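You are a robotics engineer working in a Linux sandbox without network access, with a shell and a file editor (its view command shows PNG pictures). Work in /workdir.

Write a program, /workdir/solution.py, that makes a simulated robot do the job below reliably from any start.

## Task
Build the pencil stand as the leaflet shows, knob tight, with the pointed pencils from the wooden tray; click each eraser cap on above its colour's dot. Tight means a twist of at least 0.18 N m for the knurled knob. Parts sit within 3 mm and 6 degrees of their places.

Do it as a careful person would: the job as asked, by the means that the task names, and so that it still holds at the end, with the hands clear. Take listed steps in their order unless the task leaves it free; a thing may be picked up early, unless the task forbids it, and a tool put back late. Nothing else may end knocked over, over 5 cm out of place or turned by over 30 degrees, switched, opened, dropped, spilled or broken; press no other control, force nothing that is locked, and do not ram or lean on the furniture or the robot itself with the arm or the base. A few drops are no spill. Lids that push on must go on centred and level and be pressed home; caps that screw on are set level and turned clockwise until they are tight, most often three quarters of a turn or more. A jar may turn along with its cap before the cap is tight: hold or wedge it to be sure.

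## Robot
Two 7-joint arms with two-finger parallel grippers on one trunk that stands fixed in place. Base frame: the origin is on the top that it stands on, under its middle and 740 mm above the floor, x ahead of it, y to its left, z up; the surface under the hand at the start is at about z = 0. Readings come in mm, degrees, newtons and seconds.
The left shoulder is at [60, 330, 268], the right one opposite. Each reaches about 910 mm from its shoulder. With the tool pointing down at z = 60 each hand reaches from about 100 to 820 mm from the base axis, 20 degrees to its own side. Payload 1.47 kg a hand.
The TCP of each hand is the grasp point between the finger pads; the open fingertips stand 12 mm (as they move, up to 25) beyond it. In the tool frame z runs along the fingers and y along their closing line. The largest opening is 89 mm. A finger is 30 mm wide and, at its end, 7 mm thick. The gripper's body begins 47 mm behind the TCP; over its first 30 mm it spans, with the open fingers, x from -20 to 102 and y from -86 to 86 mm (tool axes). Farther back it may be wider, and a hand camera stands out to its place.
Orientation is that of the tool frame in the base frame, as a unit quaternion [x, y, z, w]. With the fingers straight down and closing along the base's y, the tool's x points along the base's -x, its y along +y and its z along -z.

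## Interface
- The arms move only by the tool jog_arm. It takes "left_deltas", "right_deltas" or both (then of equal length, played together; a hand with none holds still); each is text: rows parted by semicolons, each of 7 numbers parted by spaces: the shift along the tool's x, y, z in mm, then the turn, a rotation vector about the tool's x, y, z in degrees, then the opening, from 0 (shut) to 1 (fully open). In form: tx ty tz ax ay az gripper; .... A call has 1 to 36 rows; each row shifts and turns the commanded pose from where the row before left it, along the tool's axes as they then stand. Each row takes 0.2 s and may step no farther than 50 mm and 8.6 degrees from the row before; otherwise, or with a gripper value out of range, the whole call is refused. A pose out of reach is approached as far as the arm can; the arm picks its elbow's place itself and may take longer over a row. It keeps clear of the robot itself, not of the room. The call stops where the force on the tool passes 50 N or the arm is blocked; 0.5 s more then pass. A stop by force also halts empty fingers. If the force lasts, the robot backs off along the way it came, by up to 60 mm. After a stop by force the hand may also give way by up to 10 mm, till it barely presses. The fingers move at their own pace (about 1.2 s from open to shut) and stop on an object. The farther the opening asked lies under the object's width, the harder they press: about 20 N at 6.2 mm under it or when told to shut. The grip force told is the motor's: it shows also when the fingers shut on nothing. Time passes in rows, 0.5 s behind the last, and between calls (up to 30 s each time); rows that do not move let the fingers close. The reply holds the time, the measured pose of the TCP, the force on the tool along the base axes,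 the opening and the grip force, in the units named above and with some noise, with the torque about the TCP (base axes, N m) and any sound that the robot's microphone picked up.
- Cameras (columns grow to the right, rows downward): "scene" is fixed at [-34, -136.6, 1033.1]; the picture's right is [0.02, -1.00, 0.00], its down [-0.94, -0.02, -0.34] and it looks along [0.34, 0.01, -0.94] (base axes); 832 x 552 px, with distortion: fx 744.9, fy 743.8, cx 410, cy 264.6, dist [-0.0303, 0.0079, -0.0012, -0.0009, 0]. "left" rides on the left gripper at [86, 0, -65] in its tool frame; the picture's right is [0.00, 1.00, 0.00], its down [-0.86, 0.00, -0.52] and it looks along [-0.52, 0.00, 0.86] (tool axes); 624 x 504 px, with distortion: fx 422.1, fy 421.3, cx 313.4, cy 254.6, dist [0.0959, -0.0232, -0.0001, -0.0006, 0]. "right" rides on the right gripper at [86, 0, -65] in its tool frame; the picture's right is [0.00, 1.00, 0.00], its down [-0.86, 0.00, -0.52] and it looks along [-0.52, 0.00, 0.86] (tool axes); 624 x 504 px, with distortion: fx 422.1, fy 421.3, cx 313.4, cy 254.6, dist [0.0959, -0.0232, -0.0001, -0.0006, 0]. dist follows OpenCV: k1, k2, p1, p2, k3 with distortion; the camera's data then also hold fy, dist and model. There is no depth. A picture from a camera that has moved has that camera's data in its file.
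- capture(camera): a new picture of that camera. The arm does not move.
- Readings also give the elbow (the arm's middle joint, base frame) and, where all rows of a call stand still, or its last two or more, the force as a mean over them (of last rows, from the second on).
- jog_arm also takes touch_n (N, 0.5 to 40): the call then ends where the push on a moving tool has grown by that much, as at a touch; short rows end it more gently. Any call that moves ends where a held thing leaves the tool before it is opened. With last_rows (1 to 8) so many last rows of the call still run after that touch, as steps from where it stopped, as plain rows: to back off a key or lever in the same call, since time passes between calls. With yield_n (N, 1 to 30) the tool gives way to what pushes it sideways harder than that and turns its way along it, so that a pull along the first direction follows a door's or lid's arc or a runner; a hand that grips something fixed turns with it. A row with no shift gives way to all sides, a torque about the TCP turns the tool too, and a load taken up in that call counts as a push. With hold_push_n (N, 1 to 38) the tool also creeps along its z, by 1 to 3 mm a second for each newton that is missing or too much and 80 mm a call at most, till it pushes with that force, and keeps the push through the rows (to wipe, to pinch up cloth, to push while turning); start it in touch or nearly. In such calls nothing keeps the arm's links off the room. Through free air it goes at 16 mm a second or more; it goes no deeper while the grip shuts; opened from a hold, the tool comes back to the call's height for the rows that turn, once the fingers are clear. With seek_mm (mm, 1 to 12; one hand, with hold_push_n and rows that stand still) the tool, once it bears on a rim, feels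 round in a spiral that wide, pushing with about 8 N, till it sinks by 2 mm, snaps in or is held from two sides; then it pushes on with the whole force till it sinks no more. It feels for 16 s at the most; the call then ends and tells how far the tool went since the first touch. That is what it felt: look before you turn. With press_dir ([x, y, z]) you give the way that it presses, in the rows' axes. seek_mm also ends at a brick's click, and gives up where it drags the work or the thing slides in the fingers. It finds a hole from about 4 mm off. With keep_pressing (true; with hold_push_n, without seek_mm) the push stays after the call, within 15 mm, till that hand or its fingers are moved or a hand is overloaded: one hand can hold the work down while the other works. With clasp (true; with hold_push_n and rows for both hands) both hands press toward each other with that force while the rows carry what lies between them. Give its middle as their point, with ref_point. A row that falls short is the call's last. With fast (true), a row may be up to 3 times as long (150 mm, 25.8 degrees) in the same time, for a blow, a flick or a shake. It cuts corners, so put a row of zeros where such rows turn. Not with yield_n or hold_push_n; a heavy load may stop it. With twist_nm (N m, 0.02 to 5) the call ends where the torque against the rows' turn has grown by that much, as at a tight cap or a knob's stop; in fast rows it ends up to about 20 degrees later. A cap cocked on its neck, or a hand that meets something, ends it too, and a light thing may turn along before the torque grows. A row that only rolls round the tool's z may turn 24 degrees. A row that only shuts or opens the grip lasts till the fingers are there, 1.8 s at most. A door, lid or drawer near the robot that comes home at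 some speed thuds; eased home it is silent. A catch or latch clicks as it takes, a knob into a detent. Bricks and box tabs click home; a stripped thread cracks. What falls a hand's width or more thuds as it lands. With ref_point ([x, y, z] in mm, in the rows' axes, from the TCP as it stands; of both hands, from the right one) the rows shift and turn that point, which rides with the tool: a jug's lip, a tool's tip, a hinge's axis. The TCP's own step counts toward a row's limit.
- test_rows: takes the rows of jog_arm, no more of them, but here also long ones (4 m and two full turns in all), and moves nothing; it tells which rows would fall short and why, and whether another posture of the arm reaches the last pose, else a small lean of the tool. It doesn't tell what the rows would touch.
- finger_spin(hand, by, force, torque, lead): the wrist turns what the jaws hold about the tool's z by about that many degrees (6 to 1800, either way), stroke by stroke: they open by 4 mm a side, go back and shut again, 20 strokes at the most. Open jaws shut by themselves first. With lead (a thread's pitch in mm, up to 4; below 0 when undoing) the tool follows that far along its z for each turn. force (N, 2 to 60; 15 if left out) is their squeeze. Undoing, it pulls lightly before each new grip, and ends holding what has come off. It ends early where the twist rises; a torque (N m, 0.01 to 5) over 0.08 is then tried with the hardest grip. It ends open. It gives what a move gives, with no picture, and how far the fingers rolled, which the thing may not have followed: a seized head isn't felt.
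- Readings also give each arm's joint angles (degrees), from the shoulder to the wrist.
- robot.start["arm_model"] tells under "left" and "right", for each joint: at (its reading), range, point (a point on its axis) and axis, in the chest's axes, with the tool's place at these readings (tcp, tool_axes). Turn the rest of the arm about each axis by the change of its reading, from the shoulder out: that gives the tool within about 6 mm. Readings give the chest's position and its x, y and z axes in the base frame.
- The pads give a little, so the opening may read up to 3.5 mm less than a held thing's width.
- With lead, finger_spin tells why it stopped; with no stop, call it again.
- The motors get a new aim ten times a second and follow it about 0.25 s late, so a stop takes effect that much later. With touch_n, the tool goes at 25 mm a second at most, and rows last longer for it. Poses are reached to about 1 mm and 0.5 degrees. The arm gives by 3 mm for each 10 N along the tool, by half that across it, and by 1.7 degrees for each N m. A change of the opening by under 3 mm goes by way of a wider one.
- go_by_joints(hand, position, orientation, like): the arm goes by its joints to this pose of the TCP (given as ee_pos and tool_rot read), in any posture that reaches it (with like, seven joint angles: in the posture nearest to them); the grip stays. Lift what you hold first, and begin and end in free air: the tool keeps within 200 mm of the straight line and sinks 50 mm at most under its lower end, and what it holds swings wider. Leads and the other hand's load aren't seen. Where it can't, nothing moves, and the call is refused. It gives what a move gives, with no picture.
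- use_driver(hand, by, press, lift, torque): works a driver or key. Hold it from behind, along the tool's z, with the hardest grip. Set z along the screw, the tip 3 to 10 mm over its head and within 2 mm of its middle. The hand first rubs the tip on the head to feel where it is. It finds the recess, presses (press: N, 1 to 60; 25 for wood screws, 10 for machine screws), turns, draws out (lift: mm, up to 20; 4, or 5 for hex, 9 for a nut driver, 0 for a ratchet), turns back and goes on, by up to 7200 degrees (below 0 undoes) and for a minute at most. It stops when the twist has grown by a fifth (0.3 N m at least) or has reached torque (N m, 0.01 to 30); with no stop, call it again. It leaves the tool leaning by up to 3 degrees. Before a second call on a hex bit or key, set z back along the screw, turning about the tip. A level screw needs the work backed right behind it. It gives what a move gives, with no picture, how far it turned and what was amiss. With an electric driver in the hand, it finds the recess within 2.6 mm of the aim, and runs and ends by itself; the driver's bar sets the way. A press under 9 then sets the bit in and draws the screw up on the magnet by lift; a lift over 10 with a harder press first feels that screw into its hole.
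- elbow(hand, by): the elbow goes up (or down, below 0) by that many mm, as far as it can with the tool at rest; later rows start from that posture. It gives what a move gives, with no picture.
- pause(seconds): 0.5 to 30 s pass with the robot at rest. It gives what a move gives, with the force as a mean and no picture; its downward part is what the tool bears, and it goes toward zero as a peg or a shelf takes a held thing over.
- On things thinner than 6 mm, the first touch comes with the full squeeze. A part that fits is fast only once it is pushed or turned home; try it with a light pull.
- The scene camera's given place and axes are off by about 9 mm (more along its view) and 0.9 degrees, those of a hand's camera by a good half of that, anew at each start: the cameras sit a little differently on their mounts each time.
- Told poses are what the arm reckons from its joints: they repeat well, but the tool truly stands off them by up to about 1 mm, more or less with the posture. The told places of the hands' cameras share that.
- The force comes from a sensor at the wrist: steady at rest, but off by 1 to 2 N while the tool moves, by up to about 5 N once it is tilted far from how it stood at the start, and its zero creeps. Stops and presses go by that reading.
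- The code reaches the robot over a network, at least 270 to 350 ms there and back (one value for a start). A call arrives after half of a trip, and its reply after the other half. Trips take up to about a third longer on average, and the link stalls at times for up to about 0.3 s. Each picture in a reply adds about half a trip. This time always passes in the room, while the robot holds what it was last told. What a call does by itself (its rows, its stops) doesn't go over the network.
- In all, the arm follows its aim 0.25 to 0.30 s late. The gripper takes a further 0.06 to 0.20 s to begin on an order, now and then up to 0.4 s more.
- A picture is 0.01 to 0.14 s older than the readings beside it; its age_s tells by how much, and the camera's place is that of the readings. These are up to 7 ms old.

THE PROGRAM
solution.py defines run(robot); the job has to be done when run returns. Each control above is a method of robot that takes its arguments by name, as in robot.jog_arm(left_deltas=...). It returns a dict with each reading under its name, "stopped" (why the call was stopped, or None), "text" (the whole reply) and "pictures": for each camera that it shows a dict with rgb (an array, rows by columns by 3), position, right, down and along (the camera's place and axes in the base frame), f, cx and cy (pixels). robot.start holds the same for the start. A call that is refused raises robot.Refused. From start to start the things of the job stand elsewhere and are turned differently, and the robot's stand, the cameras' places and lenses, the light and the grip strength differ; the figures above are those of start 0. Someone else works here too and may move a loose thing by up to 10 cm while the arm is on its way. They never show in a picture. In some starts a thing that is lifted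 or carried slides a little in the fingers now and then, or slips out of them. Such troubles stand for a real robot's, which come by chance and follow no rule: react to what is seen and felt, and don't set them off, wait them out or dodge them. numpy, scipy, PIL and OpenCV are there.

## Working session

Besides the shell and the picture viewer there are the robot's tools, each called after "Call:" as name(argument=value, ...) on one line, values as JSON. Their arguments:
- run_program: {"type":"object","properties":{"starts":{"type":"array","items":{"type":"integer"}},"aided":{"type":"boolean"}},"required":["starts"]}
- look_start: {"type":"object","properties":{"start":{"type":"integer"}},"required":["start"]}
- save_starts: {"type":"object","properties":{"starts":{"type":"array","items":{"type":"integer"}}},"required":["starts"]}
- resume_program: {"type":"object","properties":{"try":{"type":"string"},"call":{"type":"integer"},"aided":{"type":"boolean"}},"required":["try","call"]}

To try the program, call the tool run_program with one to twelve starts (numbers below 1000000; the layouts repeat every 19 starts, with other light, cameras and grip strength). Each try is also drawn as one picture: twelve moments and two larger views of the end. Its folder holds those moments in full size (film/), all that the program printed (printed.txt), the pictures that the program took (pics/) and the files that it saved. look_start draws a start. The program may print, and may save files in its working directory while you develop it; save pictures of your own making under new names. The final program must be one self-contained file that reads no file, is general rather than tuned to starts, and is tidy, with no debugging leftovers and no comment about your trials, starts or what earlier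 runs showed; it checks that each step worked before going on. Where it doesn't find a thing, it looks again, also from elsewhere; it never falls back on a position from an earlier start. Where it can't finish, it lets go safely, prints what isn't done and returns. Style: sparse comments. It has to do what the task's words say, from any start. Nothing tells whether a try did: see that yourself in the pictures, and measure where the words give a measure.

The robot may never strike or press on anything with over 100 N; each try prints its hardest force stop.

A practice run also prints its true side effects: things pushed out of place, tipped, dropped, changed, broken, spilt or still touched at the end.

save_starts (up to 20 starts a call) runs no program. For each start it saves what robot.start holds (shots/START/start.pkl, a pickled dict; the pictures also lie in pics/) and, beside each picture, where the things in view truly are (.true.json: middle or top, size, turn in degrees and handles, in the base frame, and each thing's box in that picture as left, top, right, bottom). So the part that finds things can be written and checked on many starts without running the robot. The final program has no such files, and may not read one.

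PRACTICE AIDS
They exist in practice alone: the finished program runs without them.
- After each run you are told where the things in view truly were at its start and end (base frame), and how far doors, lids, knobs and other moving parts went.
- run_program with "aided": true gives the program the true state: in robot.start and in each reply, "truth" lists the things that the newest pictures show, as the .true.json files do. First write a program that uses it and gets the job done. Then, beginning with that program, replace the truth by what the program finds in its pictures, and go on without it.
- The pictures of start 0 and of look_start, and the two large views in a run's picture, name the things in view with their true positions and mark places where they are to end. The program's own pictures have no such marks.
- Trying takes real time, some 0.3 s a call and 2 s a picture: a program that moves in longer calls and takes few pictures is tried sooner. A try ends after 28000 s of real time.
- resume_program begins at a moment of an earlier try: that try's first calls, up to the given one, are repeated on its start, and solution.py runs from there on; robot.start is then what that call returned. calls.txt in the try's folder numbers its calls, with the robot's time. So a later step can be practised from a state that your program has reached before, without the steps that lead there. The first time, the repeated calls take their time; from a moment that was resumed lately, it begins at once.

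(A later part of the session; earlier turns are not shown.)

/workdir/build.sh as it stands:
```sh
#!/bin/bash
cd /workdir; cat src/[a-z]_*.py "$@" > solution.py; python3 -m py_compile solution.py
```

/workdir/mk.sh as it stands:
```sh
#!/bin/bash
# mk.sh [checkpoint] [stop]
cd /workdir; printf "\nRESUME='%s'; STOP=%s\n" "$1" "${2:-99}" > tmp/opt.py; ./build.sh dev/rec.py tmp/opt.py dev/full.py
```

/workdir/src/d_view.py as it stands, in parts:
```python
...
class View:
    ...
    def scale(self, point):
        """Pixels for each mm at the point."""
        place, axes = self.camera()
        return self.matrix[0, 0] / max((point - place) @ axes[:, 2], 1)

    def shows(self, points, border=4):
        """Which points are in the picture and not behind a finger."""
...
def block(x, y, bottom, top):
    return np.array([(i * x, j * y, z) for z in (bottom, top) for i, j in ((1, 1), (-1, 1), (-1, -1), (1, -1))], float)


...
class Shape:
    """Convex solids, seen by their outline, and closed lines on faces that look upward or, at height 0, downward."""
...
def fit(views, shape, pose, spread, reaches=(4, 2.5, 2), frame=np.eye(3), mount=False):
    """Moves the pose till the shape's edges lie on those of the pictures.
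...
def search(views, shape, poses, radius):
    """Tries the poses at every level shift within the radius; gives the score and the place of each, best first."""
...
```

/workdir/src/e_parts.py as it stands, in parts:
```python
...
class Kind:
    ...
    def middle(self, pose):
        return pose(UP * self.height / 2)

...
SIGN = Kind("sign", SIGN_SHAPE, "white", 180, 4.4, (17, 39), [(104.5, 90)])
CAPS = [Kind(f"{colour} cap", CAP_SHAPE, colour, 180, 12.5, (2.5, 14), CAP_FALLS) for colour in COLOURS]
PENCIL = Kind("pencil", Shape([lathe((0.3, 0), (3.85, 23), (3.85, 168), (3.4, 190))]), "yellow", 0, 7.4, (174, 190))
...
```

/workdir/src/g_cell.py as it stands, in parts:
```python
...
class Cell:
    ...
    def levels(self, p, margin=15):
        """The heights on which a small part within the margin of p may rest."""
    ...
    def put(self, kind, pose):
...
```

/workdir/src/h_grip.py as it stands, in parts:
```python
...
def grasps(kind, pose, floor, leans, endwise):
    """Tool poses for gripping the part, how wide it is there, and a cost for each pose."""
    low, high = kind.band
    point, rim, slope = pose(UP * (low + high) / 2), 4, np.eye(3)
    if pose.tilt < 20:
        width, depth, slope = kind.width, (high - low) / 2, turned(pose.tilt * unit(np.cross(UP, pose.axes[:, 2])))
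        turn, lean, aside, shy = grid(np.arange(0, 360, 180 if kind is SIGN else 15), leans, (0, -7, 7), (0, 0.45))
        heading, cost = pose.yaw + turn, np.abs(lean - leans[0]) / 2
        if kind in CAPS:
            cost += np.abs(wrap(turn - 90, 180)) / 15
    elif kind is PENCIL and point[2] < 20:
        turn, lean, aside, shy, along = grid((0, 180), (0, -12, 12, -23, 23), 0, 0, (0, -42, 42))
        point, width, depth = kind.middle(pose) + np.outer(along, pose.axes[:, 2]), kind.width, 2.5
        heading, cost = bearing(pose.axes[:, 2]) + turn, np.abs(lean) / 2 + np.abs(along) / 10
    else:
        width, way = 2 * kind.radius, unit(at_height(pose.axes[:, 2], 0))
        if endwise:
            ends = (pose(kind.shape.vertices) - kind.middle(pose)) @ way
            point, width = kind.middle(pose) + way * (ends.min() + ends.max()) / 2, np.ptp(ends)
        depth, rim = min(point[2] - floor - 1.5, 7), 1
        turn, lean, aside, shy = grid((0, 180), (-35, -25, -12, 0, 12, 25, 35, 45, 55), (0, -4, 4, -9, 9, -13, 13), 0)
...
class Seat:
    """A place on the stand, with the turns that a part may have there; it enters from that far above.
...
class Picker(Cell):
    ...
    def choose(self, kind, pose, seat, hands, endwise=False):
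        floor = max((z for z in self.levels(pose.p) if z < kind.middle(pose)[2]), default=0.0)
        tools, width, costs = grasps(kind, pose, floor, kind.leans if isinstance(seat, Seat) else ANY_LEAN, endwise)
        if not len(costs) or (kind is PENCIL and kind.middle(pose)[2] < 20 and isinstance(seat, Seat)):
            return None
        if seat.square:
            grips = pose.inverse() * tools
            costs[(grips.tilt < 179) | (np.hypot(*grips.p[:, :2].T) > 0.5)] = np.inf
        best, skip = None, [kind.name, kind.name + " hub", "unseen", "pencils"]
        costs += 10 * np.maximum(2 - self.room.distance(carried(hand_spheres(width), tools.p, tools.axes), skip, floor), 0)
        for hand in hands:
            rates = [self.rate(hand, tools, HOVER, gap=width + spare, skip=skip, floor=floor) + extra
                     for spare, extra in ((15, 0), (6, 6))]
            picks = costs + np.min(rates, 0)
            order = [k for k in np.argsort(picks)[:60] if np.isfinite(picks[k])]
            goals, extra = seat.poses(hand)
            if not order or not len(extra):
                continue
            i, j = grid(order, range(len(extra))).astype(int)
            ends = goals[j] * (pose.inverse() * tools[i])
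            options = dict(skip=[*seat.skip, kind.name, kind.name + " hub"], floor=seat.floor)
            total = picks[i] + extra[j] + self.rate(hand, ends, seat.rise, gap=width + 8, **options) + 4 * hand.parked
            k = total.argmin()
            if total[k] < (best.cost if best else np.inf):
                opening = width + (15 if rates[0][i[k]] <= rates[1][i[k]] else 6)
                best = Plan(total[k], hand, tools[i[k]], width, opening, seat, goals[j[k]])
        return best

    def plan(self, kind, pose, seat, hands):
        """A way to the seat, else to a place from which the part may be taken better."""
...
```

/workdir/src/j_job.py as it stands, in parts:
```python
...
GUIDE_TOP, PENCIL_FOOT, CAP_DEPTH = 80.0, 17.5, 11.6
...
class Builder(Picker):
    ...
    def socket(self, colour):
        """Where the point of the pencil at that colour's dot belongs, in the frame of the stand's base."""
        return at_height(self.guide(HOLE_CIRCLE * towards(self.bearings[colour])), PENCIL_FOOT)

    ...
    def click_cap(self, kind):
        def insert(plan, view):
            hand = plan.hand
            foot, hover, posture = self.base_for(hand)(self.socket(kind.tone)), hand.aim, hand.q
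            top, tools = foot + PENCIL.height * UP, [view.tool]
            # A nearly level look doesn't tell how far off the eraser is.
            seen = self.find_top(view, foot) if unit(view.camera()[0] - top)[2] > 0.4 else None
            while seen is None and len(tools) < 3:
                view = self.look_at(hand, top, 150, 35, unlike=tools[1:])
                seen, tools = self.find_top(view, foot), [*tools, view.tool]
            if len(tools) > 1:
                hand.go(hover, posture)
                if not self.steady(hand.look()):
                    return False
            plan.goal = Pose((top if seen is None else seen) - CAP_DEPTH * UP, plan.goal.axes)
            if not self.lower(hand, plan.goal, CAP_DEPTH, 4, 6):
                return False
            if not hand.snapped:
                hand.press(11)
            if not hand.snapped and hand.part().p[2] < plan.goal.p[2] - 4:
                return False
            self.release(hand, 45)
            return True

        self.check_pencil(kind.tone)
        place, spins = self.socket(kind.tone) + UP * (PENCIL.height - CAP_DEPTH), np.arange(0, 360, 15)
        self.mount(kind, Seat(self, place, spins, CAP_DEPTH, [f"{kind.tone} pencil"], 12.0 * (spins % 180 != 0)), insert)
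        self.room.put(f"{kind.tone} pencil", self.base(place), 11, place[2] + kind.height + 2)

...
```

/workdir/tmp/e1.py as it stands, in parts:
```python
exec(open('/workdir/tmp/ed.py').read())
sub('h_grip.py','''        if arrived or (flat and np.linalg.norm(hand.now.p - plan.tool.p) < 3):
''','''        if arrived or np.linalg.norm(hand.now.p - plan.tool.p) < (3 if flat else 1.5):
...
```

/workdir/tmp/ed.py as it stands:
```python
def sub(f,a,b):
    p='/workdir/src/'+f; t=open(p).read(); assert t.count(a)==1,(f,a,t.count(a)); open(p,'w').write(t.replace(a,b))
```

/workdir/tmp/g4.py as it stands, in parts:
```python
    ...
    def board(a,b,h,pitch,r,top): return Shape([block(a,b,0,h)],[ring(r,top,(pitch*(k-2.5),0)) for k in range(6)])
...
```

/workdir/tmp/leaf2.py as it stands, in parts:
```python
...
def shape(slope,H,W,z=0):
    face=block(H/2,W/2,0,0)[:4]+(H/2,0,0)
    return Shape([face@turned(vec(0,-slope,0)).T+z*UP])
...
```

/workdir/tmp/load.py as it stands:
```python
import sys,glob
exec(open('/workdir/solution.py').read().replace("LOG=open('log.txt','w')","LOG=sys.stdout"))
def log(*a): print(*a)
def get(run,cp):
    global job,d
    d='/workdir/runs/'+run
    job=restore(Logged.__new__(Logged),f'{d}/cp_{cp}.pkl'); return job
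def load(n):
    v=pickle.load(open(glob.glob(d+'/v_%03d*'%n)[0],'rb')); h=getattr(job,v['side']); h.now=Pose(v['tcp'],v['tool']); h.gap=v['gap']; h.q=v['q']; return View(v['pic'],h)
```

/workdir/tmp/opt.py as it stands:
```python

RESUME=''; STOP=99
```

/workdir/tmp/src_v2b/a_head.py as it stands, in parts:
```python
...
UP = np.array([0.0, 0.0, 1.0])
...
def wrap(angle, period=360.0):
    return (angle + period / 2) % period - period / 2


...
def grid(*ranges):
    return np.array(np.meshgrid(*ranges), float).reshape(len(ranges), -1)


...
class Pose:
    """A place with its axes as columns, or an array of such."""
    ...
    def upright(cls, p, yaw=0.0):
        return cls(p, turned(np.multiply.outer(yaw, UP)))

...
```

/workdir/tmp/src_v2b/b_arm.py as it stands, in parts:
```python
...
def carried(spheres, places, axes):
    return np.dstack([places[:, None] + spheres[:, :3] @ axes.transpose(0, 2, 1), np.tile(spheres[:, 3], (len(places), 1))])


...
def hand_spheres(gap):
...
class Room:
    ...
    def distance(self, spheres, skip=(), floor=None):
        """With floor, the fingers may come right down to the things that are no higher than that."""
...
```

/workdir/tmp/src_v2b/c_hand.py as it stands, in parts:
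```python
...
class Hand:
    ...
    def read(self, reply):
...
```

```bash
cd /workdir && cat > tmp/q.py <<'E'
exec(open('/workdir/tmp/load.py').read())
import os,time
for run in ('054_start19022','054_start19036','054_start19048','054_start19030'):
    job=get(run,14); d_='/workdir/runs/'+run
    vs=[]
    for f in sorted(glob.glob(d_+'/v_*.pkl'))[12:]:
        if 'hover' not in f and 'look_at' not in f: continue
        v=load(int(f.split('/v_')[1][:3]))
        pts=job.board(np.c_[np.linspace(-112,112,9),np.zeros(9),np.full(9,10)])
        sh=v.shows(pts)
        if sh.sum()>=4 and max(v.scale(p) for p in pts[sh])>1.6: vs.append(v)
    vs=vs[:14]
    for hl,hw,h in ((112,18,10),(112,19,10),(112,20,10),(114,19,10),(114,18,10),(114,20,10)):
        S=Shape([block(hl,hw,0,h)])
        sc,pose=search(vs,S,[job.board*Pose.upright(np.zeros(3),yaw) for yaw in (-1,0,1)],6)[0]
        p,s=fit(vs,S,pose,(3,3,0,0,0,2))
        print(run,len(vs),hl,hw,h,round(sc,3),np.round(p.p,1),round(p.yaw,1),np.round(np.mean([fit([v],S,p,(1e-3,1e-3,0,0,0,0),reaches=(2,))[1] for v in vs]),2))
E
OMP_NUM_THREADS=1 python3 tmp/q.py
```

```text
054_start19022 14 112 18 10 0.774 [425.8 373.4   0. ] 89.8 0.62
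054_start19022 14 112 19 10 0.694 [427.1 373.3   0. ] 89.9 0.6
054_start19022 14 112 20 10 0.596 [428.1 373.3   0. ] 90.0 0.46
054_start19022 14 114 19 10 0.662 [427.1 375.4   0. ] 89.9 0.56
054_start19022 14 114 18 10 0.742 [425.8 376.3   0. ] 89.9 0.58
054_start19022 14 114 20 10 0.561 [428.1 375.4   0. ] 90.0 0.43
054_start19036 8 112 18 10 0.757 [425.9 175.1   0. ] 90.3 0.55
054_start19036 8 112 19 10 0.649 [427.  175.1   0. ] 90.2 0.46
054_start19036 8 112 20 10 0.526 [427.9 175.1   0. ] 90.2 0.44
054_start19036 8 114 19 10 0.611 [427.  174.3   0. ] 90.2 0.4
054_start19036 8 114 18 10 0.721 [425.9 173.    0. ] 90.3 0.53
054_start19036 8 114 20 10 0.497 [428.  173.1   0. ] 90.3 0.38
054_start19048 7 112 18 10 0.814 [469.2 130.1   0. ] 88.9 0.55
054_start19048 7 112 19 10 0.819 [470.3 130.    0. ] 88.9 0.64
054_start19048 7 112 20 10 0.653 [471.3 130.    0. ] 88.9 0.51
054_start19048 7 114 19 10 0.778 [470.3 132.4   0. ] 88.9 0.61
054_start19048 7 114 18 10 0.753 [469.3 132.5   0. ] 88.9 0.56
054_start19048 7 114 20 10 0.607 [471.4 132.4   0. ] 88.9 0.49
054_start19030 7 112 18 10 0.757 [425.2 424.3   0. ] 90.1 0.48
054_start19030 7 112 19 10 0.789 [426.5 424.3   0. ] 89.9 0.65
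054_start19030 7 112 20 10 0.669 [427.6 424.3   0. ] 89.8 0.4
054_start19030 7 114 19 10 0.773 [426.5 422.4   0. ] 89.9 0.65
054_start19030 7 114 18 10 0.747 [425.2 422.4   0. ] 90.0 0.5
054_start19030 7 114 20 10 0.664 [427.6 422.4   0. ] 89.8 0.36
```

```bash
cd /workdir && cp -r src tmp/src_v2c && cat tmp/ed.py && python3 - <<'E'
exec(open('/workdir/tmp/ed.py').read())
sub('h_grip.py',"floor = max((z for z in self.levels(pose.p) if z < kind.middle(pose)[2]), default=0.0)",
"floor = max((z for z in self.levels(pose.p) if z < pose(kind.shape.vertices)[:, 2].min() + 4), default=0.0)")
E
./mk.sh "" 99; cat > tmp/q.py <<'E'
exec(open('/workdir/tmp/load.py').read())
job=get('054_start19022',15)
kind=CAPS[1]
place, spins = job.socket(kind.tone) + UP * (PENCIL.height - CAP_DEPTH), np.arange(0, 360, 15)
seat=Seat(job, place, spins, CAP_DEPTH, [f"{kind.tone} pencil"], 12.0 * (spins % 180 != 0))
for x in (456.5,453,451,449):
  for yaw in (48,0,90):
    pose=Pose.upright((x,323,0),yaw); job.put(kind,pose)
    p=job.plan(kind,pose,seat,[job.left])
    if p:
        tips=p.tool(hand_spheres(p.opening)[:,:3]); 
        print(x,yaw,np.round(p.tool.p,1),np.round(180-p.tool.tilt),np.round(p.tool.yaw),p.opening, 'board dist',np.round(job.room.distance(carried(hand_spheres(p.opening),p.tool.p[None],p.tool.axes[None]),['unseen',kind.name],0),1))
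E
OMP_NUM_THREADS=1 python3 tmp/q.py
```

```text
def sub(f,a,b):
    p='/workdir/src/'+f; t=open(p).read(); assert t.count(a)==1,(f,a,t.count(a)); open(p,'w').write(t.replace(a,b))
  # plan ('left', 'Seat', 50.9)
456.5 48 [463.2 325.2  27.1] 0.0 -162.0 18.5 board dist [1.7]
  # plan ('left', 'Seat', 48.9)
456.5 0 [463.3 321.2  27.1] 0.0 165.0 18.5 board dist [2.4]
  # plan ('left', 'Seat', 45.0)
456.5 90 [463.3 324.8  27.1] 0.0 -165.0 18.5 board dist [2.4]
  # plan ('left', 'Seat', 61.6)
453 48 [460.  323.4  29.7] 0.0 3.0 27.5 board dist [1.1]
  # plan ('left', 'Seat', 65.6)
453 0 [460.  323.   29.7] 0.0 0.0 27.5 board dist [1.1]
  # plan ('left', 'Seat', 56.7)
453 90 [460.  323.   29.7] 0.0 -0.0 27.5 board dist [1.1]
  # plan ('left', 'Clearing', 106.1)
451 48 [455.3 325.8  33.9] 35.0 -147.0 18.5 board dist [0.1]
  # plan ('left', 'Seat', 62.5)
451 0 [458.  323.   27.1] 0.0 0.0 27.5 board dist [0.6]
  # plan ('left', 'Seat', 53.7)
451 90 [458.  323.   27.1] 0.0 -0.0 27.5 board dist [0.6]
  # plan None
  # plan None
  # plan None
```

```bash
cd /workdir && python3 - <<'E'
exec(open('/workdir/tmp/ed.py').read())
sub('h_grip.py',"""        turn, lean, aside, shy = grid(np.arange(0, 360, 180 if kind is SIGN else 15), leans, (0, -7, 7), (0, 0.45))
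        heading, cost = pose.yaw + turn, np.abs(lean - leans[0]) / 2
        if kind in CAPS:
            cost += np.abs(wrap(turn - 90, 180)) / 15
""","""        turn, lean, aside, shy = grid(np.arange(0, 360, 180 if kind is SIGN else 15), leans, (0, -7, 7), (0, 0.45))
        heading, cost = pose.yaw + turn, np.abs(lean - leans[0]) / 2
        if kind in CAPS:
            # Across its wedge's edges a cap can also be held higher up, clear of the peg board.
            skew = np.abs(wrap(turn - 90, 180))
            point, cost = point + np.outer(7.5 * (shy > 0) * (skew < 20), UP), cost + skew / 15
""")
E
./mk.sh "" 99;OMP_NUM_THREADS=1 python3 tmp/q.py; grep CHECKPOINT runs/054_start19022/log.txt | tail -8; cat mk.sh
```

```text
  # plan ('left', 'Seat', 30.2)
456.5 48 [456.5 323.   37.2] 0.0 -42.0 27.5 board dist [2.8]
  # plan ('left', 'Seat', 31.0)
456.5 0 [456.5 323.   37.2] 0.0 -90.0 27.5 board dist [2.8]
  # plan ('left', 'Seat', 29.5)
456.5 90 [456.5 323.   37.2] 0.0 -0.0 27.5 board dist [2.8]
  # plan ('left', 'Seat', 30.3)
453 48 [453.  323.   37.2] 0.0 -27.0 27.5 board dist [2.8]
  # plan ('left', 'Seat', 31.1)
453 0 [453.  323.   37.2] 0.0 -90.0 27.5 board dist [2.8]
  # plan ('left', 'Seat', 28.2)
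453 90 [460.  323.   37.2] 0.0 -0.0 27.5 board dist [4.2]
  # plan ('left', 'Seat', 30.4)
451 48 [451.  323.   37.2] 0.0 -27.0 27.5 board dist [2.8]
  # plan ('left', 'Seat', 31.1)
451 0 [451.  323.   37.2] 0.0 -90.0 27.5 board dist [2.8]
  # plan ('left', 'Seat', 29.7)
451 90 [451.  323.   37.2] 0.0 -0.0 27.5 board dist [2.8]
  # plan ('left', 'Seat', 34.2)
449 48 [449.  323.   37.2] 0.0 -27.0 27.5 board dist [2.2]
  # plan ('left', 'Seat', 39.1)
449 0 [449.  323.   37.2] 0.0 -75.0 27.5 board dist [1.5]
  # plan ('left', 'Seat', 29.7)
449 90 [449.  323.   37.2] 0.0 -0.0 27.5 board dist [2.8]
CHECKPOINT 13 416
CHECKPOINT 14 443
CHECKPOINT 15 474
CHECKPOINT 16 686
CHECKPOINT 17 717
CHECKPOINT 18 748
CHECKPOINT 19 784
CHECKPOINT 20 812
#!/bin/bash
# mk.sh [checkpoint] [stop]
cd /workdir; printf "\nRESUME='%s'; STOP=%s\n" "$1" "${2:-99}" > tmp/opt.py; ./build.sh dev/rec.py tmp/opt.py dev/full.py
```

```bash
cd /workdir && ./mk.sh /workdir/runs/054_start19022/cp_15.pkl 99 && sed -i 's|UP), cost + skew / 15|UP), cost + skew / 15 - 20 * (shy > 0) * (skew < 20)|' solution.py && grep -n "skew / 15" solution.py
```

```text
1343:            point, cost = point + np.outer(7.5 * (shy > 0) * (skew < 20), UP), cost + skew / 15 - 20 * (shy > 0) * (skew < 20)
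```

Call:
resume_program(try="054_start19022", call=474)

```text
start 19022: the program ran to its end; ended at 1274 s after 149 calls; force stops 0; side effects: none; picture: runs/055_start19022/film.png
truly, at the start (base frame, mm): socket disc middle [292.0, 375.0, 14.0], turned 177.0 degrees; brass spacer middle [284.0, 282.0, 13.0], turned 16.0 degrees; guide disc middle [71.0, 459.0, 13.0], turned 108.0 degrees; top collar middle [507.0, 497.0, 10.0], turned 122.0 degrees; pointed pencil middle [346.0, -29.0, 35.0], turned 164.0 degrees; pointed pencil middle [340.0, -60.0, 35.0], turned -16.0 degrees; pointed pencil middle [321.0, -121.0, 35.0], turned 164.0 degrees; pointed pencil middle [311.0, -152.0, 35.0], turned 164.0 degrees; pointed pencil middle [295.0, -214.0, 34.0], turned -16.0 degrees; pointed pencil middle [283.0, -243.0, 35.0], turned 164.0 degrees; knurled knob middle [583.0, 420.0, 13.0], turned 160.0 degrees; small sign middle [247.0, 520.0, 20.0], turned 103.0 degrees; eraser cap middle [315.0, 511.0, 13.0], turned 56.0 degrees; eraser cap middle [456.0, 325.0, 13.0], turned 49.0 degrees; eraser cap middle [384.0, 395.0, 13.0], turned -109.0 degrees; eraser cap middle [527.0, 453.0, 13.0], turned -83.0 degrees
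truly, at the end (base frame, mm): socket disc middle [270.0, 155.0, 28.0], turned 90.0 degrees; guide disc middle [270.0, 155.0, 81.0], turned -30.0 degrees; top collar middle [270.0, 154.0, 104.0], turned 107.0 degrees; pointed pencil middle [271.0, 112.0, 113.0], turned 122.0 degrees; pointed pencil middle [271.0, 198.0, 113.0], turned 149.0 degrees; pointed pencil middle [232.0, 134.0, 113.0], turned 119.0 degrees; pointed pencil middle [309.0, 176.0, 113.0], turned 149.0 degrees; pointed pencil middle [232.0, 178.0, 113.0], turned 104.0 degrees; pointed pencil middle [309.0, 132.0, 113.0], turned 165.0 degrees; knurled knob middle [270.0, 155.0, 126.0], turned -5.0 degrees; small sign middle [270.0, 155.0, 150.0], turned -90.0 degrees; eraser cap middle [273.0, 113.0, 210.0], turned 90.0 degrees; eraser cap middle [310.0, 131.0, 210.0], turned 90.0 degrees; eraser cap middle [310.0, 175.0, 210.0], turned -90.0 degrees; eraser cap middle [272.0, 198.0, 210.0], turned -89.0 degrees; eraser cap middle [232.0, 180.0, 210.0], turned 91.0 degrees
undone []
```

```bash
cd /workdir; python3 sm.py '055*'; grep -E "STEP|plan|gripped|in hand|lowered|check |TRUE|true" runs/055_start19022/log.txt | cut -c1-170 | head -70
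```

```text
055_start19022 ['1274'] [15: topx2] [16: topx2] [17: topx2] [18: topx2] [19: topx2] => FINISHED real 210 cpu 13 
STEP 15 orange cap real 0 cpu 1
  # plan ('left', 'Seat', 9.3)
  # gripped 12.9 12.5 [ 0.39 -0.25 -0.4 ]
  # in hand [-0.09 -0.35 -0.03] shift 0.38 support 1.0 12.9
  # in hand [-0.04 -0.31 -0.12] shift 0.38 support 1.0 12.9
  # lowered [0. 0. 0.] [-0.03 -1.17  1.06] False True
  # check orange cap [-0.47 -1.26  0.68] 0.96 support 0.92 colour 0.83
STEP 16 green cap real 49 cpu 4
  # plan ('left', 'Seat', 1.1)
  # gripped 12.4 12.5 [-0.29 -0.28 -0.11]
  # in hand [ 0.05 -0.23 -0.22] shift 0.27 support 1.0 12.4
  # in hand [ 0.01 -0.28 -0.2 ] shift 0.32 support 1.0 12.4
  # lowered [0. 0. 0.] [ 0.05 -0.8   1.07] False True
  # check green cap [-1.08 -1.5   0.62] -0.11 support 0.96 colour 1.0
STEP 17 blue cap real 88 cpu 6
  # plan ('left', 'Seat', -7.5)
  # gripped 12.9 12.5 [-0.23  0.22  0.04]
  # in hand [-0.04 -0.04 -0.11] shift 0.18 support 1.0 12.9
  # in hand [-0.07 -0.08 -0.03] shift 0.18 support 1.0 12.9
  # lowered [0. 0. 0.] [0.49 0.31 0.63] False True
  # check blue cap [-0.15 -0.02  0.36] 0.45 support 1.0 colour 1.0
STEP 18 purple cap real 126 cpu 8
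  # plan ('left', 'Seat', 13.3)
  # gripped 12.4 12.5 [-0.36 -0.12  0.11]
  # in hand [-0.2  -0.32 -1.11] shift 0.92 support 1.0 12.4
  # in hand [-0.15 -0.34 -1.34] shift 0.99 support 1.0 12.4
  # lowered [0. 0. 0.] [ 0.71 -0.65 -0.18] False True
  # check purple cap [ 0.36 -0.55  1.15] 0.53 support 0.95 colour 1.0
STEP 19 pink cap real 169 cpu 11
  # plan ('left', 'Seat', -5.1)
  # gripped 12.9 12.5 [-0.01 -0.29 -0.07]
  # in hand [-0.48 -0.27  0.03] shift 0.52 support 1.0 12.9
  # in hand [-0.44 -0.29 -0.06] shift 0.53 support 1.0 12.9
  # lowered [0. 0. 0.] [ 1.12 -1.38  0.53] False True
  # check pink cap [-0.99 -0.26 -2.75] -0.76 support 0.72 colour 1.0
```

```bash
cd /workdir && ./mk.sh "" 99 && grep -n "skew / 15" solution.py
```

```text
1343:            point, cost = point + np.outer(7.5 * (shy > 0) * (skew < 20), UP), cost + skew / 15
```

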